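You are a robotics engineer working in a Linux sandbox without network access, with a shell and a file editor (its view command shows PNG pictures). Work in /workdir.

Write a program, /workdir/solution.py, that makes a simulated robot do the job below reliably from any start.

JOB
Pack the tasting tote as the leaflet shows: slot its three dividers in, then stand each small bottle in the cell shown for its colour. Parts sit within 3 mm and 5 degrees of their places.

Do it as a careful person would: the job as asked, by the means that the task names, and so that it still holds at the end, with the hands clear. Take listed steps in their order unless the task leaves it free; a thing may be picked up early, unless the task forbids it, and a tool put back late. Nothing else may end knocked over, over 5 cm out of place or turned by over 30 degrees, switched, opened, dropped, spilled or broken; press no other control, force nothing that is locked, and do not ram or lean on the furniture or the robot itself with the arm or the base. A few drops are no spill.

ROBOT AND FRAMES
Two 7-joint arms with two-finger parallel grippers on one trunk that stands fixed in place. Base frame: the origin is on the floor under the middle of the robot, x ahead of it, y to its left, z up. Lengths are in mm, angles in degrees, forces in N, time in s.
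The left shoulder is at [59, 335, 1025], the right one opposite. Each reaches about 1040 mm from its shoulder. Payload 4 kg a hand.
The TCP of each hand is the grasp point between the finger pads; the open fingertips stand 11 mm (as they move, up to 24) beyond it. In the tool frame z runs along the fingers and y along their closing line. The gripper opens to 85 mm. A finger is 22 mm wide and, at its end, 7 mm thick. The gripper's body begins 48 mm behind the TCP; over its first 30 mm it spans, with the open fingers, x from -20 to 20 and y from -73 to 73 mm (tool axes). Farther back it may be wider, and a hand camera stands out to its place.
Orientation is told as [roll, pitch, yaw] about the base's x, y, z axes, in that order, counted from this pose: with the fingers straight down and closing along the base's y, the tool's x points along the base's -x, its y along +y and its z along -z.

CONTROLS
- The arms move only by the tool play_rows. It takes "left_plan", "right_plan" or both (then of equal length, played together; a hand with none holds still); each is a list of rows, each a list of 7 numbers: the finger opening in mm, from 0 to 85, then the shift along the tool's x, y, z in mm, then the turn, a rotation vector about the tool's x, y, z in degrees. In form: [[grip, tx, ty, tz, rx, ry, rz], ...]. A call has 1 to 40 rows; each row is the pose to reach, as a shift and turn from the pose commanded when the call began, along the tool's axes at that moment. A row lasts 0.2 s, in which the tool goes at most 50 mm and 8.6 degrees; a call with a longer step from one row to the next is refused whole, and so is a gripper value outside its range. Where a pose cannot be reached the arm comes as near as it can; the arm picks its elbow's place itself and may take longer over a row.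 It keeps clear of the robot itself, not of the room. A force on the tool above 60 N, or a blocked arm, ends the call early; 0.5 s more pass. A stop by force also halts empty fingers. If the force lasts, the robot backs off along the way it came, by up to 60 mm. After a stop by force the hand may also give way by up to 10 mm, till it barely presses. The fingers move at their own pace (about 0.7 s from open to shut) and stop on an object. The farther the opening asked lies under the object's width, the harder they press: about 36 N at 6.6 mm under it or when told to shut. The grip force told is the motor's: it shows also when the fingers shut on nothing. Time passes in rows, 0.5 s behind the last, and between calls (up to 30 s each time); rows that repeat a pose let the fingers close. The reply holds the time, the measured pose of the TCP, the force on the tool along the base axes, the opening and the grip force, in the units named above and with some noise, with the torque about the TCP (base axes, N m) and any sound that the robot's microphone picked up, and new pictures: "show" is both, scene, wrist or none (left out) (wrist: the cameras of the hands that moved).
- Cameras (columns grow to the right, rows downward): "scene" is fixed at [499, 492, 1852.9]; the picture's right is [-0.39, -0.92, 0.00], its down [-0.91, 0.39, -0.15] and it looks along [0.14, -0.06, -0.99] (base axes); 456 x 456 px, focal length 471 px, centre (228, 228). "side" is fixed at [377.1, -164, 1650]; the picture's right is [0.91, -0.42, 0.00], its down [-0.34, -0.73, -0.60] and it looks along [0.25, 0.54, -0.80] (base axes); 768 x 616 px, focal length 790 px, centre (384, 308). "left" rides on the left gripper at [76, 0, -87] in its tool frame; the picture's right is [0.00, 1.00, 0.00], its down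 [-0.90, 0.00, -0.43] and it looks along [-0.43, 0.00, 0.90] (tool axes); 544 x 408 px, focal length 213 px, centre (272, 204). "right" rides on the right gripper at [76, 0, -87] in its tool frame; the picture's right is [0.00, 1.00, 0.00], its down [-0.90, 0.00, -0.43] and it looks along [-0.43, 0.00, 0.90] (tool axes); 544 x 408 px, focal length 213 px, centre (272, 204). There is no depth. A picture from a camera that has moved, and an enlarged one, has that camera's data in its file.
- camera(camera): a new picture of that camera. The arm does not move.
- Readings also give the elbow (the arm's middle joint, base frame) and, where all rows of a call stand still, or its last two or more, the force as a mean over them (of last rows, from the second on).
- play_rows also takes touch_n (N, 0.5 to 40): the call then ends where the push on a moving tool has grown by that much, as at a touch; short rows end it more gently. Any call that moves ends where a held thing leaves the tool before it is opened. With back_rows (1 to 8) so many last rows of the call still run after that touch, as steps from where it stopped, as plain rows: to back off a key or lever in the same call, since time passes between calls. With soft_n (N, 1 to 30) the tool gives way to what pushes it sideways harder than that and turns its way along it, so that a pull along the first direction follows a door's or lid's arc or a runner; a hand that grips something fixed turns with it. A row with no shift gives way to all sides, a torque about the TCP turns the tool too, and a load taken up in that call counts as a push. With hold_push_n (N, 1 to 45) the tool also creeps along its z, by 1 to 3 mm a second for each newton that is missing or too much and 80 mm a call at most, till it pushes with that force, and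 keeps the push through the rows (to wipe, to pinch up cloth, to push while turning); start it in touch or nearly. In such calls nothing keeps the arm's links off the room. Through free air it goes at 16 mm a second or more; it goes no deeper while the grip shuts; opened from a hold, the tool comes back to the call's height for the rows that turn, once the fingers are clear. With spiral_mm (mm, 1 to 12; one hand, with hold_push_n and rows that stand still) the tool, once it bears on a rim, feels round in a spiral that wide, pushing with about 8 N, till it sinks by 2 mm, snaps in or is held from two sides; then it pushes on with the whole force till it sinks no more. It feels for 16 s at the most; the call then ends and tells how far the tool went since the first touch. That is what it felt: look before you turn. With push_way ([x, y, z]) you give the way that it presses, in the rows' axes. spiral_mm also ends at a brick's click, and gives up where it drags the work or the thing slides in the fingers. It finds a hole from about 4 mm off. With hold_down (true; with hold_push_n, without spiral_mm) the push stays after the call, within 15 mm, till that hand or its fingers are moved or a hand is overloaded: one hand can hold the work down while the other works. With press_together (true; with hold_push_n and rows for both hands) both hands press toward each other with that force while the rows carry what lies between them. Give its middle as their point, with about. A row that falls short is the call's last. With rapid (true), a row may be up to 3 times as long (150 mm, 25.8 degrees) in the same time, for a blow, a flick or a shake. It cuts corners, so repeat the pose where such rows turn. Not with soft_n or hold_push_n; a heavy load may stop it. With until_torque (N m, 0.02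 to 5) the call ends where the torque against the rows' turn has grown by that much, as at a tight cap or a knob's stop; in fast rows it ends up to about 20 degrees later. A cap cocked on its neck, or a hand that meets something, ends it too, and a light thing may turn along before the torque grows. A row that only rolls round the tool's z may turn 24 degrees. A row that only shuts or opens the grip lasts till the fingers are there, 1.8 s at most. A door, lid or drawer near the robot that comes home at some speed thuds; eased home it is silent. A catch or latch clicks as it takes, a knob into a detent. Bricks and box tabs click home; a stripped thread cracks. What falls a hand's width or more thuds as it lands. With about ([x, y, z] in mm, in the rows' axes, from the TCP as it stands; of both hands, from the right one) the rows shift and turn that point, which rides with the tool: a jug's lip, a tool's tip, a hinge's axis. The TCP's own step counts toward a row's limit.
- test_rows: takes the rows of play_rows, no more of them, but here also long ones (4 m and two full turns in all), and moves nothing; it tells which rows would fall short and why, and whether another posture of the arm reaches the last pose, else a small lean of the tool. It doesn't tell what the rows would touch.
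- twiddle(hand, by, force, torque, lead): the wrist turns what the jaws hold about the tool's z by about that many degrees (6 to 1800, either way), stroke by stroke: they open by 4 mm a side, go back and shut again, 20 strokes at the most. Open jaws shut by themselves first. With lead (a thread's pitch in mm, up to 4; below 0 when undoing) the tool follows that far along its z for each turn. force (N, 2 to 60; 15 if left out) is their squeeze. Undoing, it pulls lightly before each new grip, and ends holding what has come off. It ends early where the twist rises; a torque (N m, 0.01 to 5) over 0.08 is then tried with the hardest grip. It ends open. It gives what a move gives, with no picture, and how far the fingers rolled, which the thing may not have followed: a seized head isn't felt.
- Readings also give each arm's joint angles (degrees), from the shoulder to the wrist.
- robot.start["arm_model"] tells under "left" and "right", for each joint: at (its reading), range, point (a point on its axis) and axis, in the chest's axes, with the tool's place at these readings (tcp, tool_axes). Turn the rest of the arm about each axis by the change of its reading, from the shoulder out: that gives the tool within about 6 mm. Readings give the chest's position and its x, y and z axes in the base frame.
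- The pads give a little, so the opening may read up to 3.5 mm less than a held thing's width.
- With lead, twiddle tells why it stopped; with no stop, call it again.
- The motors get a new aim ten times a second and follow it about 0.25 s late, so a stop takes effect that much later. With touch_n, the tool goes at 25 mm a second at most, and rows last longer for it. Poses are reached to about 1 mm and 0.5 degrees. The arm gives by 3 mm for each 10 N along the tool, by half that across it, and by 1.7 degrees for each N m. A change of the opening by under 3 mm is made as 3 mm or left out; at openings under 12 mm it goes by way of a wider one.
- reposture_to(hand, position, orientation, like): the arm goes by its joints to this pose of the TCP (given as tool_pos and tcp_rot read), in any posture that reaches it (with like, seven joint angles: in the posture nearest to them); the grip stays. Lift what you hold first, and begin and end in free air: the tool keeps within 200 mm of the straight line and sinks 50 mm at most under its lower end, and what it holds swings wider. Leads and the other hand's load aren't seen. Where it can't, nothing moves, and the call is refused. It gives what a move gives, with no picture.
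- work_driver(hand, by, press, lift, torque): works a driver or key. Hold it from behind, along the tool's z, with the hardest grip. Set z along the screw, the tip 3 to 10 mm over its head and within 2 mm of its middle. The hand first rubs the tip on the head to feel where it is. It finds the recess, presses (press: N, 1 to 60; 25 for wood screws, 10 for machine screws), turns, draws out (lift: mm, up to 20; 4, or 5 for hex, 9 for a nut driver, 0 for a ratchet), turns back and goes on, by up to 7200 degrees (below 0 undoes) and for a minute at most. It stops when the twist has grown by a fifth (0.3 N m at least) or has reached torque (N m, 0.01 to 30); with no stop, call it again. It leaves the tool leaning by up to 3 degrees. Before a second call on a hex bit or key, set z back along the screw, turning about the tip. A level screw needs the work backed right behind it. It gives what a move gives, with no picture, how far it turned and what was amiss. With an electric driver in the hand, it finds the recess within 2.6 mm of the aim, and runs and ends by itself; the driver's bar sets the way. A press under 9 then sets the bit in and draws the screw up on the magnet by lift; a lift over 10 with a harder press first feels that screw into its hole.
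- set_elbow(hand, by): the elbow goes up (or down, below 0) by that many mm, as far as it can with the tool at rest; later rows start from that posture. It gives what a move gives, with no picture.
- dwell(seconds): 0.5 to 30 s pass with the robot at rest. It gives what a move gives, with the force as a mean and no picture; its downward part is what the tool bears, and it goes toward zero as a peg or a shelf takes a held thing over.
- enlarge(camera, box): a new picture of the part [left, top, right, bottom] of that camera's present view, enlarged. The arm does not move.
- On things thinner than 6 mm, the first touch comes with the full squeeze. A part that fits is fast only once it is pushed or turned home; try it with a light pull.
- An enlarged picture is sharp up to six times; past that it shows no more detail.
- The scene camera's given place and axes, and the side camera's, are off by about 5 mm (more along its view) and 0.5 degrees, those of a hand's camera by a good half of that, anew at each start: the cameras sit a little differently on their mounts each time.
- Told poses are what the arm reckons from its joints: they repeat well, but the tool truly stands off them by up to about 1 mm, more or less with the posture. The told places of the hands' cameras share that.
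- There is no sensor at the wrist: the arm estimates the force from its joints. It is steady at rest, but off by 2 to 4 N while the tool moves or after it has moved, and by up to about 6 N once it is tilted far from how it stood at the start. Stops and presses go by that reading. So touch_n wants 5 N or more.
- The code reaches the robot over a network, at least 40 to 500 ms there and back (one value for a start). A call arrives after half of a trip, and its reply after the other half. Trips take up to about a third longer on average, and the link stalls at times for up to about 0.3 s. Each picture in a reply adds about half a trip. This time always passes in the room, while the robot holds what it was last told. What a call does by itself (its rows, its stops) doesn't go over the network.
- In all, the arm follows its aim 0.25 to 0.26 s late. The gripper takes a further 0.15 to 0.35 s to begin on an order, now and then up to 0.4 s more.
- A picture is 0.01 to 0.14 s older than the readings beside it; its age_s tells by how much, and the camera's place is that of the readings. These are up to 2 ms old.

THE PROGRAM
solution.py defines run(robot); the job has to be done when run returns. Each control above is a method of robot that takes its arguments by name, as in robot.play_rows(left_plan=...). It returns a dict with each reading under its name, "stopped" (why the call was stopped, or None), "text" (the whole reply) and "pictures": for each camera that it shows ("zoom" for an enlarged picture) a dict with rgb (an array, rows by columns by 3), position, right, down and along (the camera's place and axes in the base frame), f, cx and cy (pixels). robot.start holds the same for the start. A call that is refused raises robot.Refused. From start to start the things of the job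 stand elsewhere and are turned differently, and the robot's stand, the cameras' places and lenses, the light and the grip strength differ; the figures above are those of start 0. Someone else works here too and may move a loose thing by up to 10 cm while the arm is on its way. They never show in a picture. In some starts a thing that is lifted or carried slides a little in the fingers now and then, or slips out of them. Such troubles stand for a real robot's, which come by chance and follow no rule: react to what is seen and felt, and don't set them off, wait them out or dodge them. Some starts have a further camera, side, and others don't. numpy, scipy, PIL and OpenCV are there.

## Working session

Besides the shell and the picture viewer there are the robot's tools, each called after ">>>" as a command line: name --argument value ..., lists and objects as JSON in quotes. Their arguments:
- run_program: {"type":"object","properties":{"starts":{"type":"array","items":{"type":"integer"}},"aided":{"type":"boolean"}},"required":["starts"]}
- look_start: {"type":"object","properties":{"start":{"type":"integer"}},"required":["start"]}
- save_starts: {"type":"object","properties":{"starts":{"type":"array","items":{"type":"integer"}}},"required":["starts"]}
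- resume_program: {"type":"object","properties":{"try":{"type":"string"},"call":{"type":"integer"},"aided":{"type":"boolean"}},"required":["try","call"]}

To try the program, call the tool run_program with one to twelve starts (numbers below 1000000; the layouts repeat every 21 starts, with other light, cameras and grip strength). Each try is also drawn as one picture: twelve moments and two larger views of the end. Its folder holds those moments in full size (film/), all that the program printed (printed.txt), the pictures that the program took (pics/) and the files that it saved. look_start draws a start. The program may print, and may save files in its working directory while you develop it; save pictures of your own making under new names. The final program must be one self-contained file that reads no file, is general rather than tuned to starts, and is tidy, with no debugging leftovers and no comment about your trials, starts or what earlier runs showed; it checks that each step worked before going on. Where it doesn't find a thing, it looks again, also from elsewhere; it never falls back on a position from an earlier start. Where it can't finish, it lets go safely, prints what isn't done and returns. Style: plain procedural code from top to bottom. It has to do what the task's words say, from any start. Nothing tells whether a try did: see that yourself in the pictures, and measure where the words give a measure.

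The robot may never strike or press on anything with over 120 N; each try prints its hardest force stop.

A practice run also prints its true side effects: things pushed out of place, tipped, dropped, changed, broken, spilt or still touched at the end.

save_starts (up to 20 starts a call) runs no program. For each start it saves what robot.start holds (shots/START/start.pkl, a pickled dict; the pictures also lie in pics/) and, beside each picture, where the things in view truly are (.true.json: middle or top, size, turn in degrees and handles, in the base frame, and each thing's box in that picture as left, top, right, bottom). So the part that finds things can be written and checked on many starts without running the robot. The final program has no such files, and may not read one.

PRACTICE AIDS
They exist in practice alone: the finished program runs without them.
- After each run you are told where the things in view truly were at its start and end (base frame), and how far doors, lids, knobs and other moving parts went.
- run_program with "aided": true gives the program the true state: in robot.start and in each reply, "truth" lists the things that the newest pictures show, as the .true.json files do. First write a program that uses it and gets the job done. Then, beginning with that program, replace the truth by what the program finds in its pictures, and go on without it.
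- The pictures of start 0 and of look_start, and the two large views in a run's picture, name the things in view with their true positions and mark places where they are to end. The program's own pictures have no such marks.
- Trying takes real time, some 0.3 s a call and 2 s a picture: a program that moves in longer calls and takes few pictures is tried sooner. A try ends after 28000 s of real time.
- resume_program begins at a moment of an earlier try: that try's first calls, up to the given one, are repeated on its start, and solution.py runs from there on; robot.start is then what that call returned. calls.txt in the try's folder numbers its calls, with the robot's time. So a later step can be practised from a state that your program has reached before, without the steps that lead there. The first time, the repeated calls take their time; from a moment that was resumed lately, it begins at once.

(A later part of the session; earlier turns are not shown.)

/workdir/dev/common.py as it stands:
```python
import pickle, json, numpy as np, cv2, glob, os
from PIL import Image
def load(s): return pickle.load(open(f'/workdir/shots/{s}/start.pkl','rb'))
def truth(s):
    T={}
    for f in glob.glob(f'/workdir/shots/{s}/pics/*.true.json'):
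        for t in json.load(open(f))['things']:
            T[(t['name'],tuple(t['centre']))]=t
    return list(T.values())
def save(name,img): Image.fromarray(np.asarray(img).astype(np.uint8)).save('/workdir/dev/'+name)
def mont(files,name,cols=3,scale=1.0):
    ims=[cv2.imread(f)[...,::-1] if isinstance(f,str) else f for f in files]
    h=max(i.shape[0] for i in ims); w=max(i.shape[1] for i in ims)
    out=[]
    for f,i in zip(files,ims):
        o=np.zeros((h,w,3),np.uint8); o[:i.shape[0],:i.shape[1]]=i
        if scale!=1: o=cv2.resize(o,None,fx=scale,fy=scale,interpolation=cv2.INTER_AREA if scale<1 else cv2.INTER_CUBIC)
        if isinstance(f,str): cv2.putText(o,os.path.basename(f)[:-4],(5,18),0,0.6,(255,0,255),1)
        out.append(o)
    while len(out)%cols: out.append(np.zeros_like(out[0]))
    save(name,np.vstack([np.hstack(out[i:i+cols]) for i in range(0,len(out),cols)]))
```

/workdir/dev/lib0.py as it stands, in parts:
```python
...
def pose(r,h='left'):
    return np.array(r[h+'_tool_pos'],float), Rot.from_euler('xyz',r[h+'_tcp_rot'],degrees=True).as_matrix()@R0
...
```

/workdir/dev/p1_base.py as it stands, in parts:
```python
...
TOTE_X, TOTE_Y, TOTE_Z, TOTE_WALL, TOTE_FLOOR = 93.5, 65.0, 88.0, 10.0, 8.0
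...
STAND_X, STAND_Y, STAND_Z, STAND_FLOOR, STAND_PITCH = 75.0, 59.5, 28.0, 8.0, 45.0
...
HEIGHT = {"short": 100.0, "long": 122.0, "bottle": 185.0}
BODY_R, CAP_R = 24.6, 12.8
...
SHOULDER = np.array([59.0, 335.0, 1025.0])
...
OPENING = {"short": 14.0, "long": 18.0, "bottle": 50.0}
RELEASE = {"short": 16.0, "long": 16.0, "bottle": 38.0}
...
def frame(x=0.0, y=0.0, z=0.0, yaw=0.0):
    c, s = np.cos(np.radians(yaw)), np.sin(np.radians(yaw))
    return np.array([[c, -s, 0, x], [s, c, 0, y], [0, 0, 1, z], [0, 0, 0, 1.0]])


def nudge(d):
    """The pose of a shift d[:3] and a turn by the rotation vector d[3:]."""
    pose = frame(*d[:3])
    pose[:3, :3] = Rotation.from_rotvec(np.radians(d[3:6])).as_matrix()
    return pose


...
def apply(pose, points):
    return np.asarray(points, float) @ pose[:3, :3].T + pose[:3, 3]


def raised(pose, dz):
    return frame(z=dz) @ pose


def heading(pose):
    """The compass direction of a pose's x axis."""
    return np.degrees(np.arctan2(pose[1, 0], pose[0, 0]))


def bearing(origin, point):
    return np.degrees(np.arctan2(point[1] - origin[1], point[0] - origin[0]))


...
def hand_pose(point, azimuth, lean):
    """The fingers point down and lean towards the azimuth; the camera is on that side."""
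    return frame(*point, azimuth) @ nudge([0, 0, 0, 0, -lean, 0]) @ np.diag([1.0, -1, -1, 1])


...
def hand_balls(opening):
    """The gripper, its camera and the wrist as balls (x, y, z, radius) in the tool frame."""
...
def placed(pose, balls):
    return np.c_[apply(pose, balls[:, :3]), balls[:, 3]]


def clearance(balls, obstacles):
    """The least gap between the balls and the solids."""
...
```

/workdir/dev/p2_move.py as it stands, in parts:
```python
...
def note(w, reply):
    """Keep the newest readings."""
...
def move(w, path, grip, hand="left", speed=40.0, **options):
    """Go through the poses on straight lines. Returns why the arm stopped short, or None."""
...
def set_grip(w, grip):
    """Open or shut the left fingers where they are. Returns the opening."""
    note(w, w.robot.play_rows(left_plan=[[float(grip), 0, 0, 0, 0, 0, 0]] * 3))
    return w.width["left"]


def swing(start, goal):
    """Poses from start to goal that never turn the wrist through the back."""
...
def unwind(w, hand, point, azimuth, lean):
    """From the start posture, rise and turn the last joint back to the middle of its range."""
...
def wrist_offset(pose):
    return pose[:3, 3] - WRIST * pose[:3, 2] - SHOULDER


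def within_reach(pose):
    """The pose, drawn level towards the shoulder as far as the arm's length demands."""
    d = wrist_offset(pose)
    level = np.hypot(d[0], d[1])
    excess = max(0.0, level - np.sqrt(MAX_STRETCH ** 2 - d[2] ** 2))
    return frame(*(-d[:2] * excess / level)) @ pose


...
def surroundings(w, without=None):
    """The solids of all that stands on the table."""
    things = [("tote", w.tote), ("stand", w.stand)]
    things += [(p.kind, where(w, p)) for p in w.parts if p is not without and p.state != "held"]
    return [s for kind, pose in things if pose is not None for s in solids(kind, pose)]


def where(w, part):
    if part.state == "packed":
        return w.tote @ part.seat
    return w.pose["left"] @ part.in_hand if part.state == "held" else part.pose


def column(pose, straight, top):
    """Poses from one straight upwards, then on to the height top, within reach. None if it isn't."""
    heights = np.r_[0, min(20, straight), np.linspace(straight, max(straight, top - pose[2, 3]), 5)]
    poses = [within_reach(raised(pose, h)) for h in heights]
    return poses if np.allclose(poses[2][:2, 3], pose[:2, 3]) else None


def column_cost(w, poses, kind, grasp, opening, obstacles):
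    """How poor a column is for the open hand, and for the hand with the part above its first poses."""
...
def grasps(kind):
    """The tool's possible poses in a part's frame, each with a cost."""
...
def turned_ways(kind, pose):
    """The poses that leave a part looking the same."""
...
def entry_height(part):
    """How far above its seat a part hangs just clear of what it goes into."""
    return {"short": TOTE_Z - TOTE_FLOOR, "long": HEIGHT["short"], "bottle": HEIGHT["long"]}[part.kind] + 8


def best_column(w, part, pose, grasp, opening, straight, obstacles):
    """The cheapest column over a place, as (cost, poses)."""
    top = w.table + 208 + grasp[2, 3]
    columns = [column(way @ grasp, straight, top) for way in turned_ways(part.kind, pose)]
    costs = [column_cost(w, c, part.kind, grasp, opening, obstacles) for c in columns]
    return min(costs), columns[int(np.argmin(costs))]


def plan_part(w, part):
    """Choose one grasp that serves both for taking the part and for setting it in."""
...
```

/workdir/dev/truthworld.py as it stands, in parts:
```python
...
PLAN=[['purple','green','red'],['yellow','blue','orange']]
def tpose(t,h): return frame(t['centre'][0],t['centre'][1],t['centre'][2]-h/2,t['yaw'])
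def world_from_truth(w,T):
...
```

View /workdir/dev/m.png

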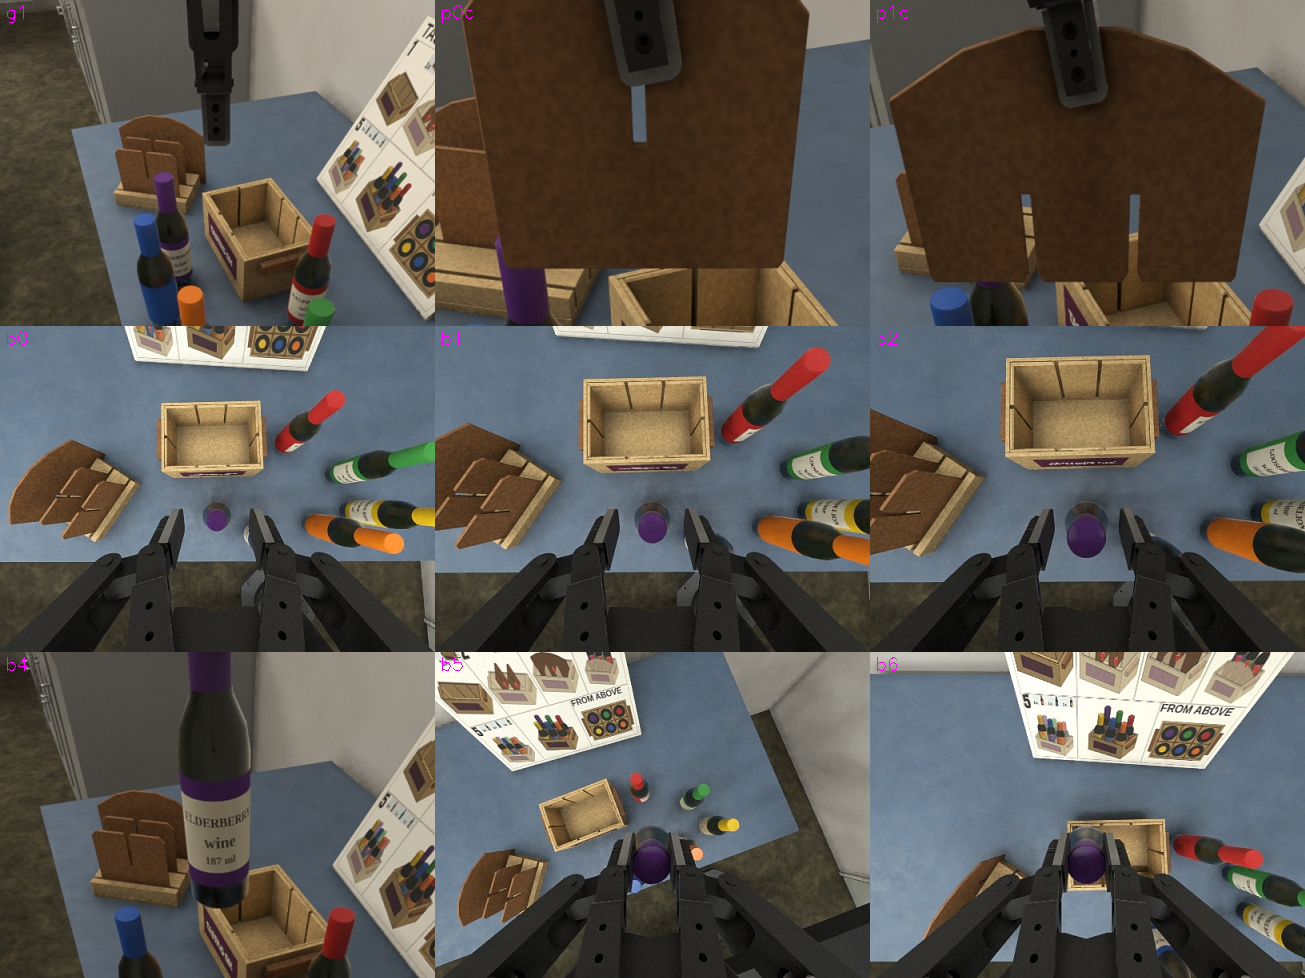

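```bash
cd /workdir/dev; cat > t13.py <<'E'
from common import *
exec(open('p1_base.py').read()+open('p2_move.py').read()+open('truthworld.py').read())
w=SimpleNamespace(); world_from_truth(w,truth(13))
for p in w.parts: print(p.name,p.pose[:3,3].round(),round(heading(p.pose)))
print(w.tote[:3,3],heading(w.tote))
part=w.parts[0]
obs=surroundings(w,without=part)
for grasp,cost in grasps('short'):
    if abs(grasp[2,3]-94)>1 or abs(grasp[0,3])>1: continue
    lean=np.degrees(np.arccos(-grasp[2,2]))
    out=[]
    for way in [w.tote@part.seat, w.tote@part.seat@frame(yaw=180)]:
        P=way@grasp
        c=column(P,entry_height(part),w.table+208+grasp[2,3])
        out.append((round(heading(P)),round(np.linalg.norm(wrist_offset(raised(P,entry_height(part))))),None if c is None else round(clearance(np.vstack([placed(p,hand_balls(16)) for p in c]),obs),1), None if c is None else round(column_cost(w,c,'short',grasp,16,obs),1)))
    print(round(lean),out, round(best_column(w,part,part.pose,grasp,14,35,obs)[0],1))
E
python3 t13.py
```

```text
short divider [576. 694. 748.] -18
short divider [590. 737. 748.] -18
long divider [604. 780. 748.] -18
small elderberry bottle [638. 255. 740.] 0
small gooseberry bottle [793. 171. 740.] 0
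small raspberry bottle [556. 406. 740.] 0
small dandelion bottle [618.  75. 740.] 0
small blueberry bottle [625. 166. 740.] 0
small rosehip bottle [788. 270. 740.] 0
[731.06093467 448.50372692 740.        ] -173.0
0 [(-83, 742, None, None), (97, 742, None, None)] 3.7
5 [(-83, 743, None, None), (97, 741, None, None)] 2.5
10 [(-83, 745, None, None), (97, 740, None, None)] 2.6
15 [(-83, 746, None, None), (97, 740, None, None)] 2.7
20 [(-83, 748, None, None), (97, 740, None, None)] 2.8
25 [(-83, 751, None, None), (97, 740, None, None)] 2.9
30 [(-83, 753, None, None), (97, 741, None, None)] 3.4
35 [(-83, 756, None, None), (97, 742, None, None)] 5.9
40 [(-83, 759, None, None), (97, 743, None, None)] 10.6
45 [(-83, 762, None, None), (97, 744, None, None)] 17.3
50 [(-83, 765, None, None), (97, 746, None, None)] 25.1
```

```bash
cd /workdir/dev; python3 - <<'E'
from common import *
import glob
for s in range(21):
    T=truth(s); t=[x for x in T if 'tote' in x['name']][0]
    print(s,t['centre'],t['yaw'], [ (x['name'][:14],x['centre'],x['size']) for x in T if not any(k in x['name'] for k in ('tote','bottle','divider'))])
E
```

```text
0 [737.0, 382.0, 784.0] -89.0 []
1 [777.0, 434.0, 784.0] 166.0 []
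2 [713.0, 376.0, 784.0] 132.0 []
3 [750.0, 389.0, 784.0] 121.0 []
4 [697.0, 366.0, 784.0] -93.0 []
5 [711.0, 296.0, 784.0] 115.0 []
6 [708.0, 373.0, 784.0] -103.0 []
7 [646.0, 403.0, 784.0] -140.0 []
8 [716.0, 271.0, 784.0] -177.0 []
9 [715.0, 484.0, 784.0] 66.0 []
10 [668.0, 483.0, 784.0] 168.0 []
11 [706.0, 382.0, 784.0] -83.0 []
12 [742.0, 415.0, 784.0] 93.0 []
13 [731.0, 449.0, 784.0] -173.0 []
14 [673.0, 373.0, 784.0] -3.0 []
15 [738.0, 352.0, 784.0] -159.0 []
16 [755.0, 417.0, 784.0] -6.0 []
17 [736.0, 365.0, 784.0] 72.0 []
18 [605.0, 335.0, 784.0] -106.0 []
19 [706.0, 411.0, 784.0] 93.0 []
20 [691.0, 372.0, 784.0] -133.0 []
```

```bash
cd /workdir; df -h . | tail -1; python3 - <<'E'
import pickle,numpy as np
L=pickle.load(open('runs/007_start0/log.pkl','rb'))
print(L[3]['pic'].keys(), {k:v for k,v in L[3]['pic'].items() if k!='rgb'})
print(L[3]['r'].keys())
print(L[3]['r']['truth'][:2])
print(L[10]['r']['text'])
for s in range(0,40,4):
    S=pickle.load(open(f'shots/{s}/start.pkl','rb'))
    print(s,[(k,round(p['f'],1),p['cx'],p['cy'],p['rgb'].shape) for k,p in S['pictures'].items()], S['chest position'])
E
cat runs/007_start0/calls.txt | head -30
```

```text
/dev/vda        252G  1.7G   80G   3% /
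dict_keys(['position', 'right', 'down', 'along', 'f', 'cx', 'cy', 'age_s', 'rgb']) {'position': array([ 499. ,  492. , 1852.9]), 'right': array([-0.3922, -0.9199,  0.    ]), 'down': array([-0.9094,  0.3877, -0.1505]), 'along': array([ 0.1384, -0.059 , -0.9886]), 'f': 470.8, 'cx': 228.0, 'cy': 228.0, 'age_s': 0.079}
dict_keys(['stopped', 'text', 'time', 'left_tool_pos', 'left_tcp_rot', 'left_contact_force', 'left_moment', 'left_grip_width', 'left_grip_force', 'left_joint angles', 'left_elbow', 'right_tool_pos', 'right_tcp_rot', 'right_contact_force', 'right_moment', 'right_grip_width', 'right_grip_force', 'right_joint angles', 'right_elbow', "left joints allow a turn about the tool's z of", 'chest position', 'chest axes', 'truth', 'taken'])
[{'name': 'tasting tote', 'centre': [737.0, 382.0, 784.0], 'size': [211.0, 131.0, 88.0], 'yaw': -89.0, 'tilt': 0, 'foot_top_z': [740.0, 828.0]}, {'name': 'short divider', 'centre': [626.0, 641.0, 798.0], 'size': [119.0, 4.0, 100.0], 'yaw': -33.0, 'tilt': 2, 'foot_top_z': [748.0, 848.0]}]
2.62 times; it has an f, cx and cy of its own
0 [('scene', 470.8, 228.0, 228.0, (456, 456, 3)), ('right', 213.1, 272.0, 204.0, (408, 544, 3)), ('left', 213.1, 272.0, 204.0, (408, 544, 3)), ('side', 790.4, 384.0, 308.0, (616, 768, 3))] [0.0, 0.1, 1024.6]
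4 [('scene', 615.3, 228.0, 228.0, (456, 456, 3)), ('right', 213.1, 272.0, 204.0, (408, 544, 3)), ('left', 213.1, 272.0, 204.0, (408, 544, 3)), ('side', 653.1, 384.0, 308.0, (616, 768, 3))] [0.1, -0.3, 1024.7]
8 [('scene', 626.4, 228.0, 228.0, (456, 456, 3)), ('right', 213.1, 272.0, 204.0, (408, 544, 3)), ('left', 213.1, 272.0, 204.0, (408, 544, 3)), ('side', 697.4, 384.0, 308.0, (616, 768, 3))] [0.1, 0.1, 1024.8]
12 [('scene', 626.4, 228.0, 228.0, (456, 456, 3)), ('right', 213.1, 272.0, 204.0, (408, 544, 3)), ('left', 213.1, 272.0, 204.0, (408, 544, 3)), ('side', 526.5, 384.0, 308.0, (616, 768, 3))] [-0.0, 0.0, 1024.9]
16 [('scene', 377.9, 228.0, 228.0, (456, 456, 3)), ('right', 213.1, 272.0, 204.0, (408, 544, 3)), ('left', 213.1, 272.0, 204.0, (408, 544, 3)), ('side', 684.4, 384.0, 308.0, (616, 768, 3))] [-0.1, -0.1, 1024.9]
20 [('scene', 388.6, 228.0, 228.0, (456, 456, 3)), ('right', 213.1, 272.0, 204.0, (408, 544, 3)), ('left', 213.1, 272.0, 204.0, (408, 544, 3)), ('side', 679.1, 384.0, 308.0, (616, 768, 3))] [0.0, -0.2, 1024.8]
24 [('scene', 428.2, 228.0, 228.0, (456, 456, 3)), ('right', 213.1, 272.0, 204.0, (408, 544, 3)), ('left', 213.1, 272.0, 204.0, (408, 544, 3)), ('side', 711.9, 384.0, 308.0, (616, 768, 3))] [0.0, 0.1, 1024.6]
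28 [('scene', 423.4, 228.0, 228.0, (456, 456, 3)), ('right', 213.1, 272.0, 204.0, (408, 544, 3)), ('left', 213.1, 272.0, 204.0, (408, 544, 3)), ('side', 685.0, 384.0, 308.0, (616, 768, 3))] [-0.0, 0.0, 1024.9]
32 [('scene', 448.2, 228.0, 228.0, (456, 456, 3)), ('right', 213.1, 272.0, 204.0, (408, 544, 3)), ('left', 213.1, 272.0, 204.0, (408, 544, 3)), ('side', 662.3, 384.0, 308.0, (616, 768, 3))] [-0.0, -0.1, 1024.7]
36 [('scene', 584.3, 228.0, 228.0, (456, 456, 3)), ('right', 213.1, 272.0, 204.0, (408, 544, 3)), ('left', 213.1, 272.0, 204.0, (408, 544, 3)), ('side', 589.6, 384.0, 308.0, (616, 768, 3))] [-0.1, 0.1, 1024.9]
1 3.2 s play_rows
2 5.6 s play_rows
3 8.8 s play_rows
4 11.9 s play_rows
5 13.9 s play_rows
6 14.0 s camera
7 14.1 s enlarge
8 17.4 s play_rows
9 17.4 s enlarge
10 17.6 s camera
11 21.0 s play_rows
12 22.6 s play_rows
13 23.6 s play_rows
14 25.1 s play_rows
15 27.9 s play_rows
16 27.9 s enlarge
17 30.7 s play_rows
18 32.1 s play_rows
19 34.1 s play_rows
20 35.1 s play_rows
21 36.6 s play_rows
22 38.2 s play_rows
23 39.7 s play_rows
24 41.2 s play_rows
25 42.9 s play_rows
26 46.1 s play_rows
27 46.2 s enlarge
28 49.4 s play_rows
29 50.8 s play_rows
30 52.8 s play_rows
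```

```bash
cd /workdir/dev; cat > p3_cam.py <<'E'
# ---------------------------------------------------------------- cameras

def camera_pose(picture):
    pose = frame(*picture["position"])
    axes = np.array([picture["right"], picture["down"], picture["along"]]).T
    pose[:3, :3] = Rotation.from_matrix(axes).as_matrix()
    return pose


def look(w, camera, around=None):
    """Take a picture, enlarged so that it just holds the given points."""
    first = w.robot.start["pictures"][camera]
    if around is None:
        picture = w.robot.camera(camera=camera)["pictures"][camera]
    else:
        pose = camera_pose(first)
        if camera in w.pose:
            pose = w.pose[camera] @ np.linalg.inv(w.first_pose[camera]) @ pose
        q = apply(np.linalg.inv(pose), around)
        pixels = q[:, :2] / np.maximum(q[:, 2:], 1) * first["f"] + (first["cx"], first["cy"])
        full = np.array(first["rgb"].shape[1::-1], float)
        half = full / 2 * np.clip((np.ptp(pixels, axis=0) / full).max(), 1 / 6, 1)
        middle = np.clip((pixels.min(0) + pixels.max(0)) / 2, half, full - half)
        corners = np.r_[middle - half, middle + half].tolist()
        picture = w.robot.enlarge(camera=camera, box=corners)["pictures"]["zoom"]
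    return make_view(w, camera, picture)


def make_view(w, camera, picture):
    return SimpleNamespace(camera=camera, rgb=picture["rgb"], told=camera_pose(picture), f=picture["f"],
                           centre=np.array([picture["cx"], picture["cy"]]) - 0.5,
                           hand=w.pose["left"], opening=w.width["left"])


def bounds(kind, pose, margin):
    """The corners of a box around a thing."""
    x, y, z = {"tote": (TOTE_X + 12, TOTE_Y, TOTE_Z), "short": (59.5, 2, 100), "long": (88, 2, 122),
               "stand": (88, STAND_Y, 130), "bottle": (BODY_R, BODY_R, 185)}[kind]
    return apply(pose, [(i * (x + margin), j * (y + margin), k)
                        for i in (-1, 1) for j in (-1, 1) for k in (-margin / 2, z + margin / 2)])


E
cat > recorder.py <<'E'


import inspect as _inspect, pickle as _pickle
class _Recorder:
    def __init__(self, robot):
        self._r = robot; self.Refused = robot.Refused; self.start = robot.start; self.log = []; self.last = robot.start
        self._add('start', {}, robot.start, '')
    def _add(self, name, kw, reply, tag):
        r = dict(reply)
        if 'pictures' in r:
            r['pictures'] = {k: {**p, 'rgb': cv2.imencode('.png', np.ascontiguousarray(p['rgb']))[1]} for k, p in r['pictures'].items()}
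        self.log.append(dict(name=name, kw=kw, r=r, tag=tag))
    def save(self):
        _pickle.dump(self.log, open('rec.pkl', 'wb'))
    def __getattr__(self, name):
        f = getattr(self._r, name)
        def call(**kw):
            tag = '<'.join(fr.function for fr in _inspect.stack(0)[1:6])
            reply = f(**kw); self.last = reply
            self._add(name, kw, reply, tag)
            return reply
        return call
_run = run
def run(robot):
    rec = _Recorder(robot)
    try:
        _run(rec)
    finally:
        rec.save()
E
cat > aided_job.py <<'E'
def sync(w, only=None):
    T = w.robot.last.get("truth", [])
    for t in T:
        if 'tote' in t['name']:
            new = tpose(t, 88) @ frame(y=.5)
            if np.linalg.norm(new[:2, 3] - w.tote[:2, 3]) > 3: print('  MOVED tote', w.tote[:2, 3], new[:2, 3], t, len(w.robot.log))
            w.tote = new
    for p in w.parts:
        if p.state != 'waiting': continue
        c = [t for t in T if t['name'] == p.name]
        if not c: continue
        t = min(c, key=lambda t: np.linalg.norm(np.array(t['centre'][:2]) - p.pose[:2, 3]))
        if p.kind == 'bottle': new = frame(*t['centre'][:2], 740)
        else:
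            new = tpose(t, HEIGHT[p.kind]) @ frame(y=-1.3 if t['tilt'] else 0)
            if p.kind == 'short' and len(c) == 1 and np.linalg.norm(new[:2, 3] - p.pose[:2, 3]) > 30: continue
        if np.linalg.norm(new[:2, 3] - p.pose[:2, 3]) > 3: print('  MOVED', p.name, p.pose[:2, 3], t, len(w.robot.log))
        p.pose = new
        if t['tilt'] > 20: p.state = 'fallen'

def tr(w, part):
    c = [t for t in w.robot.last.get("truth", []) if t['name'] == part.name]
    if not c: return None
    at = apply(where(w, part), [0, 0, HEIGHT[part.kind] / 2])
    return min(c, key=lambda t: np.linalg.norm(np.array(t['centre']) - at))

def report(w, part, label):
    t = tr(w, part)
    if t is None: print('   ', label, 'no truth'); return np.zeros(3)
    P = where(w, part)
    d = P[:3, :3].T @ (np.array(t['centre']) - apply(P, [0, 0, HEIGHT[part.kind] / 2]))
    print('   ', label, len(w.robot.log), 'off', d.round(1), 'tilt', t['tilt'], 'w', w.width['left'], 'F', w.robot.last.get('left_contact_force'))
    return d

def go(w, goal, grip):
    st = move(w, swing(w.aim['left'], goal), grip)
    if st: print('  STOP go', st)
    return st

def pack(w, part):
    for attempt in range(3):
        if part.state == 'fallen': return
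        plan = plan_part(w, part)
        if plan.cost == np.inf: print('NO PLAN', part.name); return
        before = part.pose
        go(w, plan.take[-1], 85)
        look(w, 'left', bounds('bottle', part.pose, 60) if part.kind == 'bottle' else bounds('stand', w.stand, 15)); sync(w)
        if np.linalg.norm(before[:2, 3] - part.pose[:2, 3]) > 3: continue
        o = OPENING[part.kind]
        st = move(w, plan.take[-2:2:-1] + [raised(plan.take[0], 45)], o if part.kind == 'bottle' else 36)
        look(w, 'left', bounds(part.kind, part.pose, 15)); sync(w)
        if np.linalg.norm(before[:2, 3] - part.pose[:2, 3]) > 3:
            move(w, plan.take[3:], o); continue
        set_grip(w, o)
        st = move(w, [plan.take[0]], o, speed=5, touch_n=8)
        if st: print('  STOP descent', st)
        report(w, part, 'down')
        set_grip(w, 0)
        part.state, part.in_hand = 'held', np.linalg.inv(w.pose['left']) @ part.pose
        report(w, part, 'gripped')
        st = move(w, plan.take[1:3], 0, speed=10) or move(w, plan.take[3:], 0)
        report(w, part, 'lifted')
        if not st:
            top = plan.take[-1]
            station = within_reach(frame(max(w.tote[0, 3] - 160, 480), w.tote[1, 3], w.table + 208, -10) @ plan.grasp)
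            st = go(w, station, 0)
            d = report(w, part, 'station')
        if not st:
            look(w, 'right', bounds(part.kind, where(w, part), 22))
            look(w, 'left', bounds('tote', w.tote, 20)); sync(w)
            seat = w.tote @ part.seat
            way = min(turned_ways(part.kind, seat), key=lambda p: abs(heading(p) - heading(plan.put[0])))
            put = column(way @ plan.grasp, entry_height(part), w.table + 208 + plan.grasp[2, 3]) or plan.put
            st = go(w, put[-1], 0) or move(w, put[-2:1:-1], 0, speed=20)
            d = report(w, part, 'hover')
        if not st:
            look(w, 'left', bounds('tote', w.tote, 20))
            look(w, 'right', np.vstack([bounds('tote', w.tote, 10), bounds(part.kind, where(w, part), 10)])); sync(w)
            seat = w.tote @ part.seat
            way = min(turned_ways(part.kind, seat), key=lambda p: abs(heading(p) - heading(plan.put[0])))
            if np.abs(d).max() > 2:
                print('  SLID')
                h = HEIGHT[part.kind] - 10
                ang = np.degrees(-d[0] / (h - HEIGHT[part.kind] / 2)) if (tr(w, part) or {'tilt': 0})['tilt'] > 1 else 0
                part.in_hand = part.in_hand @ frame(0 if ang else d[0], 0, d[2]) @ frame(z=h) @ nudge([0, 0, 0, 0, ang, 0]) @ frame(z=-h)
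            goal = way @ np.linalg.inv(part.in_hand)
            move(w, [raised(goal, entry_height(part))], 0)
            report(w, part, 'aligned')
            st = move(w, [raised(goal, -3)], 0, speed=5, touch_n=8)
            gap = where(w, part)[2, 3] - seat[2, 3]
            print('    insert', st, 'gap', round(gap, 1)); report(w, part, 'in')
            if gap > 3 and w.width['left'] > 2:
                look(w, 'right', np.vstack([bounds('tote', w.tote, 10), bounds(part.kind, where(w, part), 10)]))
                r = w.robot.play_rows(left_plan=[[0, 0, 0, 0, 0, 0, 0]] * 3, hold_push_n=8, spiral_mm=6, push_way=(-w.pose['left'][2, :3]).tolist())
                note(w, r); w.aim['left'] = w.pose['left']; print('    spiral', r['text'][:600]); report(w, part, 'spiral')
                gap = where(w, part)[2, 3] - seat[2, 3]
                st = move(w, [raised(w.pose['left'], -gap - 3)], 0, speed=5, touch_n=10)
                gap = where(w, part)[2, 3] - seat[2, 3]
                print('    insert', st, 'gap', round(gap, 1)); report(w, part, 'in')
            if w.width['left'] > 2:
                set_grip(w, RELEASE[part.kind]); part.state = 'packed'
                move(w, [raised(w.pose['left'], 45)], RELEASE[part.kind], speed=20)
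                move(w, put[3:], RELEASE[part.kind])
                report(w, part, 'packed')
                return
        print('  LOST', st, w.robot.last['text'][:700])
        w.robot.dwell(seconds=1.5); note(w, w.robot.last)
        look(w, 'right'); look(w, 'scene'); look(w, 'left')
        print('  LOST truth', [t for t in w.robot.last['truth'] if t['name'] == part.name])
        move(w, [within_reach(raised(w.pose['left'], max(0, 1060 - w.pose['left'][2, 3])))], 40)
        part.state = 'waiting'; sync(w)

def run(robot):
    w = SimpleNamespace(robot=robot, pose={}, width={})
    note(w, robot.start)
    w.aim, w.first_pose = dict(w.pose), dict(w.pose)
    w.table = 740.
    unwind(w, 'right', np.array([540., -380, 1150]), 60, 70)
    unwind(w, 'left', np.array([490., 560, 1200]), 0, 35)
    look(w, 'left'); T = list(robot.last['truth'])
    go(w, hand_pose((490, 150, 1200), 0, 35), 85)
    look(w, 'left'); T += [t for t in robot.last['truth'] if t not in T]
    look(w, 'right'); T += [t for t in robot.last['truth'] if t not in T]
    T = list({(t['name'], tuple(t['centre'])): t for t in T}.values())
    world_from_truth(w, T)
    look(w, 'left', np.array([(x, y, z) for x, z in ((930, 750), (1150, 1000)) for y in (130, 590)]))
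    radial = bearing(SHOULDER, w.tote[:3, 3])
    for a in (70, 0, -70):
        go(w, within_reach(frame(*w.tote[:2, 3], 0, radial + a) @ hand_pose((-130, 0, 1010), 0, 30)), 85)
        look(w, 'left', bounds('tote', w.tote, 25)); sync(w)
    look(w, 'left')
    station = within_reach(frame(max(w.tote[0, 3] - 160, 480), w.tote[1, 3], 1030, -10) @ hand_pose((0, 0, 0), 0, 15))
    go(w, station, 50)
    look(w, 'right', bounds('tote', w.tote, 20))
    look(w, 'right', apply(w.pose['left'], [(-50, -50, -50), (50, 50, 30)]))
    look(w, 'left')
    for part in w.parts:
        print(part.name, robot.last.get('time'))
        pack(w, part)
    go(w, within_reach(frame(w.tote[0, 3] - 100, w.tote[1, 3], 1100) @ hand_pose((0, 0, 0), 0, 30)), 85)
    look(w, 'left', bounds('tote', w.tote, 60))
    look(w, 'right', bounds('tote', w.tote, 60))
E
cat p1_base.py p2_move.py p3_cam.py truthworld.py aided_job.py recorder.py > ../solution.py
```

```text
(no output)
```

>>> run_program --starts '[1]' --aided true

```text
start 1: the program ran to its end; ended at 369 s after 214 calls; force stops 0; side effects: none; picture: runs/008_start1/film.png
truly, at the start (base frame, mm): tasting tote middle [777.0, 434.0, 784.0], turned 166.0 degrees; short divider middle [602.0, 683.0, 798.0], turned 30.0 degrees; short divider middle [625.0, 644.0, 798.0], turned 30.0 degrees; long divider middle [580.0, 722.0, 809.0], turned 30.0 degrees; small elderberry bottle middle [601.0, 537.0, 832.0], turned 77.0 degrees; small gooseberry bottle middle [719.0, 258.0, 832.0], turned 69.0 degrees; small raspberry bottle middle [610.0, 81.0, 832.0], turned 25.0 degrees; small dandelion bottle middle [507.0, 56.0, 832.0], turned -176.0 degrees; small blueberry bottle middle [549.0, 215.0,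 832.0], turned 111.0 degrees; small rosehip bottle middle [612.0, 442.0, 832.0], turned -165.0 degrees; divider stand middle [603.0, 682.0, 754.0], turned -60.0 degrees
truly, at the end (base frame, mm): tasting tote middle [777.0, 434.0, 784.0], turned 166.0 degrees; short divider middle [749.0, 441.0, 798.0], turned 76.0 degrees; short divider middle [804.0, 427.0, 798.0], turned 76.0 degrees; long divider middle [777.0, 434.0, 809.0], turned -14.0 degrees; small elderberry bottle middle [825.0, 392.0, 840.0], turned 81.0 degrees; small gooseberry bottle middle [769.0, 406.0, 840.0], turned 74.0 degrees; small raspberry bottle middle [716.0, 420.0, 840.0], turned 32.0 degrees; small dandelion bottle middle [838.0, 447.0, 840.0], turned -161.0 degrees; small blueberry bottle middle [785.0, 461.0, 840.0], turned 91.0 degrees; small rosehip bottle middle [729.0, 474.0, 840.0], turned -179.0 degrees; divider stand middle [603.0, 682.0, 754.0], turned -60.0 degrees
 [-0.1 -0.5  0.1] tilt 0 w 25.6 F [0.6, -1.2, -2.0]
    hover 160 off [ 0.9 -0.3 -0.4] tilt 0 w 25.6 F [0.8, -0.3, -3.1]
    aligned 163 off [ 0.1 -0.6  0.4] tilt 0 w 25.6 F [-0.4, 0.3, -4.5]
    insert the pose is out of reach gap 124.5
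    in 164 off [ 0.   0.1 -0. ] tilt 1 w 25.6 F [0.4, 1.3, -3.0]
    spiral time: 286.9
left_tool_pos: [835.5, 447.4, 966.8]
left_tcp_rot: [-0.5, 40.0, 133.3]
left_contact_force: [0.3, -1.2, -3.5]
left_mean force: [0.48, -0.83, -3.31]
left_moment: [0.25, 0.11, -0.08]
left_grip_width: 25.6
left_grip_force: 33.9
left_joint angles: [-31.5, 68.2, -50.0, 28.3, 11.0, 71.1, 61.9]
left_elbow: [387.8, 539.9, 1185.9]
right_tool_pos: [540.2, -379.7, 1149.8]
right_tcp_rot: [0.3, 69.9, -119.8]
right_contact_force: [0.5, -0.3, 0.4]
right_mean force: [0.53, -0.43, 0.44]
right_moment: [0.01, 0.25, 0.07]
right_grip_width: 85.2
right_grip_force: 0.1
right_joint angles: [-23.2, 25.7, 27
    spiral 166 off [ 0.7  0.3 -0. ] tilt 1 w 25.6 F [0.3, -1.2, -3.5]
    insert None gap 0.2
    in 167 off [ 0.2 -0.4  0.3] tilt 0 w 25.6 F [0.3, -0.3, 2.0]
    packed 170 off [ 1.   0.6 -0.5] tilt 0 w 37.6 F [-0.1, -0.4, 0.3]
small blueberry bottle 296.0
    down 176 off [ 0.   0.  -0.5] tilt 0 w 50.4 F [0.6, 0.6, 1.4]
    gripped 177 off [0.  0.  0.5] tilt 0 w 25.9 F [0.9, 0.0, 1.0]
    lifted 179 off [-0.2  0.1  0.2] tilt 0 w 25.9 F [0.8, -0.9, -3.4]
    station 180 off [ 0.9 -0.1  0.3] tilt 0 w 25.9 F [-0.3, -0.1, -3.8]
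    hover 184 off [ 0.3  0.5 -0.2] tilt 1 w 25.9 F [0.2, 1.0, -3.5]
    aligned 187 off [ 0.9  0.6 -0.5] tilt 1 w 25.9 F [0.8, 0.5, -3.7]
    insert stopped in row 28 (left hand): the force on the tool changed by as much as was asked; the commanded pose now lies on the row's line, as far along as the tool got gap -0.0
    in 188 off [ 1.3 -0.4  0.5] tilt 0 w 25.6 F [2.1, -0.8, 1.4]
    packed 191 off [-1.2 -0.1 -0.5] tilt 0 w 37.9 F [0.0, 0.7, -0.5]
small rosehip bottle 331.9
    down 197 off [ 0.   0.  -0.5] tilt 0 w 50.4 F [0.3, 1.4, 1.3]
    gripped 198 off [-0.   0.   0.5] tilt 0 w 25.9 F [0.2, 1.6, 1.1]
    lifted 200 off [ 0.  -0.6  0.2] tilt 0 w 25.9 F [1.4, 0.3, -3.2]
    station 201 off [ 0.2 -0.7 -0. ] tilt 0 w 25.9 F [1.4, -0.4, -4.0]
    hover 205 off [ 0.5 -0.2  0.1] tilt 1 w 25.6 F [1.5, -0.1, -3.1]
    aligned 208 off [ 1.   0.3 -0. ] tilt 0 w 25.6 F [1.2, 0.1, -2.5]
    insert None gap 0.2
    in 209 off [-0.4 -0.9 -0.7] tilt 0 w 25.6 F [1.3, -1.0, 3.7]
    packed 212 off [-0.7  0.8 -0.5] tilt 0 w 37.9 F [0.8, -1.0, 0.6]
```

```bash
cd /workdir; cut -c1-170 runs/008_start1/printed.txt | head -120; ls -la runs/008_start1
```

```text
short divider None
    down 26 off [0.  1.3 0. ] tilt 2 w 14.4 F [-0.2, -1.6, 0.2]
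    gripped 27 off [-1.  -0.4  0. ] tilt 0 w 4.0 F [-0.1, -1.4, 0.5]
    lifted 29 off [-0.3  0.1 -0.6] tilt 0 w 4.0 F [1.1, -1.8, -0.6]
    station 30 off [-0.4 -0.1  0.1] tilt 0 w 4.0 F [1.3, -0.3, 1.4]
    hover 34 off [-0.6  0.1  0.4] tilt 0 w 4.0 F [1.2, -0.4, 0.2]
    aligned 37 off [-0.6  0.1 -0.6] tilt 0 w 4.0 F [1.3, -0.5, 0.1]
    insert None gap 0.2
    in 38 off [-0.  -0.2 -0.2] tilt 0 w 4.0 F [-0.7, -1.2, 4.5]
    packed 41 off [-0.5  0.4  0. ] tilt 0 w 16.1 F [1.2, -0.8, 0.0]
short divider 66.5
    down 47 off [0.  1.3 0. ] tilt 2 w 13.9 F [0.5, 0.5, 1.1]
    gripped 48 off [ 0.4 -0.1 -0. ] tilt 0 w 4.0 F [0.7, 0.0, 1.5]
    lifted 50 off [ 0.3 -0.6 -0.5] tilt 0 w 4.0 F [0.7, 0.4, -1.5]
    station 51 off [ 0.1  0.2 -0.3] tilt 0 w 4.0 F [0.9, -0.2, 0.7]
    hover 55 off [-0.5  0.4  0.4] tilt 0 w 4.0 F [0.1, 0.2, 0.3]
    aligned 58 off [-0.4  0.4 -0.3] tilt 0 w 4.0 F [0.1, 0.2, 0.3]
    insert None gap -0.2
    in 59 off [0.2 0.  0.2] tilt 0 w 4.0 F [-1.0, 0.8, 4.5]
    packed 62 off [-0.8  0.6  0. ] tilt 0 w 16.1 F [0.8, -0.5, -0.7]
long divider 103.2
    down 68 off [0.  1.3 0. ] tilt 2 w 18.0 F [1.3, 0.2, 0.4]
    gripped 69 off [ 0.4 -0.1  0. ] tilt 0 w 4.0 F [1.4, 0.0, 0.2]
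    lifted 71 off [ 0.3 -0.2 -0.1] tilt 0 w 4.0 F [0.2, 0.3, 0.0]
    station 72 off [-0.3 -0.5  0.3] tilt 0 w 4.0 F [1.5, -0.5, -0.1]
    hover 76 off [ 0.1 -0.2  0.2] tilt 0 w 4.0 F [1.0, -0.6, 0.5]
    aligned 79 off [-0.1 -0.3  0.3] tilt 0 w 4.0 F [1.1, 0.0, 0.0]
    insert None gap -0.2
    in 80 off [-0.1  0.1  0.2] tilt 0 w 4.0 F [-0.5, -0.3, 2.5]
    packed 83 off [-0.  -0.5  0. ] tilt 0 w 16.1 F [0.4, 0.0, 0.6]
small elderberry bottle 138.5
    down 89 off [ 0.   0.  -0.5] tilt 0 w 49.9 F [1.2, -1.1, 1.1]
    gripped 90 off [-0.   0.  -0.5] tilt 0 w 25.9 F [1.1, -1.0, 1.2]
    lifted 92 off [-0.5  0.3 -0.2] tilt 0 w 25.9 F [1.7, -0.7, -2.7]
    station 93 off [-0.6  0.5 -0.6] tilt 0 w 25.9 F [0.3, -0.9, -4.1]
    hover 97 off [-0.4  0.3 -0.2] tilt 0 w 25.9 F [0.4, -1.0, -2.7]
    aligned 100 off [-0.6  0.5 -0.6] tilt 0 w 25.9 F [-0.1, -1.7, -3.0]
    insert None gap 0.1
    in 101 off [-0.8  0.8  0.4] tilt 0 w 25.9 F [-0.1, -0.7, 2.5]
    packed 104 off [ 0.3  0.1 -0.5] tilt 0 w 37.9 F [1.6, -1.1, 0.0]
small gooseberry bottle 175.6
    down 110 off [ 0.   0.  -0.5] tilt 0 w 49.9 F [1.8, 0.1, 1.0]
    gripped 111 off [-0.   1.   0.5] tilt 0 w 25.2 F [0.1, -0.5, 1.1]
    lifted 113 off [-0.8  0.5 -0.3] tilt 0 w 25.2 F [1.9, -0.8, -3.4]
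    station 114 off [ 0.   0.6 -0.5] tilt 0 w 25.2 F [1.6, 0.6, -2.8]
    hover 118 off [ 0.2  0.5 -0.3] tilt 0 w 25.2 F [1.1, -0.6, -3.4]
    aligned 121 off [-0.6  0.2 -0.3] tilt 0 w 25.2 F [1.1, -0.2, -3.3]
    insert None gap 0.1
    in 122 off [-0.8  0.2  0.4] tilt 0 w 25.2 F [0.4, 0.3, 2.7]
    packed 125 off [ 1.   0.1 -0.5] tilt 0 w 37.6 F [0.8, -0.9, 0.0]
small raspberry bottle 210.3
    down 131 off [ 0.   0.  -0.5] tilt 0 w 50.4 F [1.5, 0.6, 0.9]
    gripped 132 off [-0.  -0.   0.5] tilt 0 w 25.6 F [1.8, 0.9, 1.1]
    lifted 134 off [0.8 0.6 0.2] tilt 0 w 25.6 F [1.5, -0.8, -3.6]
    station 135 off [ 0.6  0.4 -0.2] tilt 0 w 25.6 F [1.4, -0.7, -3.2]
    hover 139 off [-0.  -0.1  0.2] tilt 0 w 25.6 F [1.8, -0.4, -3.9]
    aligned 142 off [0.  0.1 0.3] tilt 0 w 25.6 F [1.0, -1.3, -3.2]
    insert None gap 0.0
    in 143 off [-0.3  0.5  0.5] tilt 0 w 25.6 F [1.1, 0.5, 3.2]
    packed 146 off [-1.2 -0.7 -0.5] tilt 0 w 37.9 F [0.3, 0.2, -0.4]
small dandelion bottle 247.0
    down 152 off [ 0.   0.  -0.5] tilt 0 w 50.4 F [-0.3, 0.3, 0.5]
    gripped 153 off [-0.   0.   0.5] tilt 0 w 25.6 F [0.6, 0.7, 0.3]
    lifted 155 off [ 0.5  0.1 -0. ] tilt 0 w 25.6 F [-0.1, -0.2, -3.5]
    station 156 off [-0.1 -0.5  0.1] tilt 0 w 25.6 F [0.6, -1.2, -2.0]
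    hover 160 off [ 0.9 -0.3 -0.4] tilt 0 w 25.6 F [0.8, -0.3, -3.1]
    aligned 163 off [ 0.1 -0.6  0.4] tilt 0 w 25.6 F [-0.4, 0.3, -4.5]
    insert the pose is out of reach gap 124.5
    in 164 off [ 0.   0.1 -0. ] tilt 1 w 25.6 F [0.4, 1.3, -3.0]
    spiral time: 286.9
left_tool_pos: [835.5, 447.4, 966.8]
left_tcp_rot: [-0.5, 40.0, 133.3]
left_contact_force: [0.3, -1.2, -3.5]
left_mean force: [0.48, -0.83, -3.31]
left_moment: [0.25, 0.11, -0.08]
left_grip_width: 25.6
left_grip_force: 33.9
left_joint angles: [-31.5, 68.2, -50.0, 28.3, 11.0, 71.1, 61.9]
left_elbow: [387.8, 539.9, 1185.9]
right_tool_pos: [540.2, -379.7, 1149.8]
right_tcp_rot: [0.3, 69.9, -119.8]
right_contact_force: [0.5, -0.3, 0.4]
right_mean force: [0.53, -0.43, 0.44]
right_moment: [0.01, 0.25, 0.07]
right_grip_width: 85.2
right_grip_force: 0.1
right_joint angles: [-23.2, 25.7, 27
    spiral 166 off [ 0.7  0.3 -0. ] tilt 1 w 25.6 F [0.3, -1.2, -3.5]
    insert None gap 0.2
    in 167 off [ 0.2 -0.4  0.3] tilt 0 w 25.6 F [0.3, -0.3, 2.0]
    packed 170 off [ 1.   0.6 -0.5] tilt 0 w 37.6 F [-0.1, -0.4, 0.3]
small blueberry bottle 296.0
    down 176 off [ 0.   0.  -0.5] tilt 0 w 50.4 F [0.6, 0.6, 1.4]
    gripped 177 off [0.  0.  0.5] tilt 0 w 25.9 F [0.9, 0.0, 1.0]
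    lifted 179 off [-0.2  0.1  0.2] tilt 0 w 25.9 F [0.8, -0.9, -3.4]
    station 180 off [ 0.9 -0.1  0.3] tilt 0 w 25.9 F [-0.3, -0.1, -3.8]
    hover 184 off [ 0.3  0.5 -0.2] tilt 1 w 25.9 F [0.2, 1.0, -3.5]
    aligned 187 off [ 0.9  0.6 -0.5] tilt 1 w 25.9 F [0.8, 0.5, -3.7]
    insert stopped in row 28 (left hand): the force on the tool changed by as much as was asked; the commanded pose now lies on the row's line, as far along as the tool g
    in 188 off [ 1.3 -0.4  0.5] tilt 0 w 25.6 F [2.1, -0.8, 1.4]
    packed 191 off [-1.2 -0.1 -0.5] tilt 0 w 37.9 F [0.0, 0.7, -0.5]
small rosehip bottle 331.9
    down 197 off [ 0.   0.  -0.5] tilt 0 w 50.4 F [0.3, 1.4, 1.3]
    gripped 198 off [-0.   0.   0.5] tilt 0 w 25.9 F [0.2, 1.6, 1.1]
    lifted 200 off [ 0.  -0.6  0.2] tilt 0 w 25.9 F [1.4, 0.3, -3.2]
    station 201 off [ 0.2 -0.7 -0. ] tilt 0 w 25.9 F [1.4, -0.4, -4.0]
    hover 205 off [ 0.5 -0.2  0.1] tilt 1 w 25.6 F [1.5, -0.1, -3.1]
    aligned 208 off [ 1.   0.3 -0. ] tilt 0 w 25.6 F [1.2, 0.1, -2.5]
    insert None gap 0.2
    in 209 off [-0.4 -0.9 -0.7] tilt 0 w 25.6 F [1.3, -1.0, 3.7]
    packed 212 off [-0.7  0.8 -0.5] tilt 0 w 37.9 F [0.8, -1.0, 0.6]
total 22116
drwxr-xr-x 4 agent agent     4096 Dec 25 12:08 .
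drwxr-xr-x 8 agent agent     4096 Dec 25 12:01 ..
-rw-r--r-- 1 agent agent     4399 Jan  1  1970 calls.txt
drwxr-xr-x 2 agent agent     4096 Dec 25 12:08 film
-rw-r--r-- 1 agent agent  1102587 Jan  1  1970 film.png
drwxr-xr-x 2 agent agent     4096 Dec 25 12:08 pics
-rw-r--r-- 1 agent agent     6276 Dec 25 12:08 printed.txt
-rw-r--r-- 1 agent agent 21479334 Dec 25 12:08 rec.pkl
-rw-r--r-- 1 agent agent    27297 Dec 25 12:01 solution.py
```

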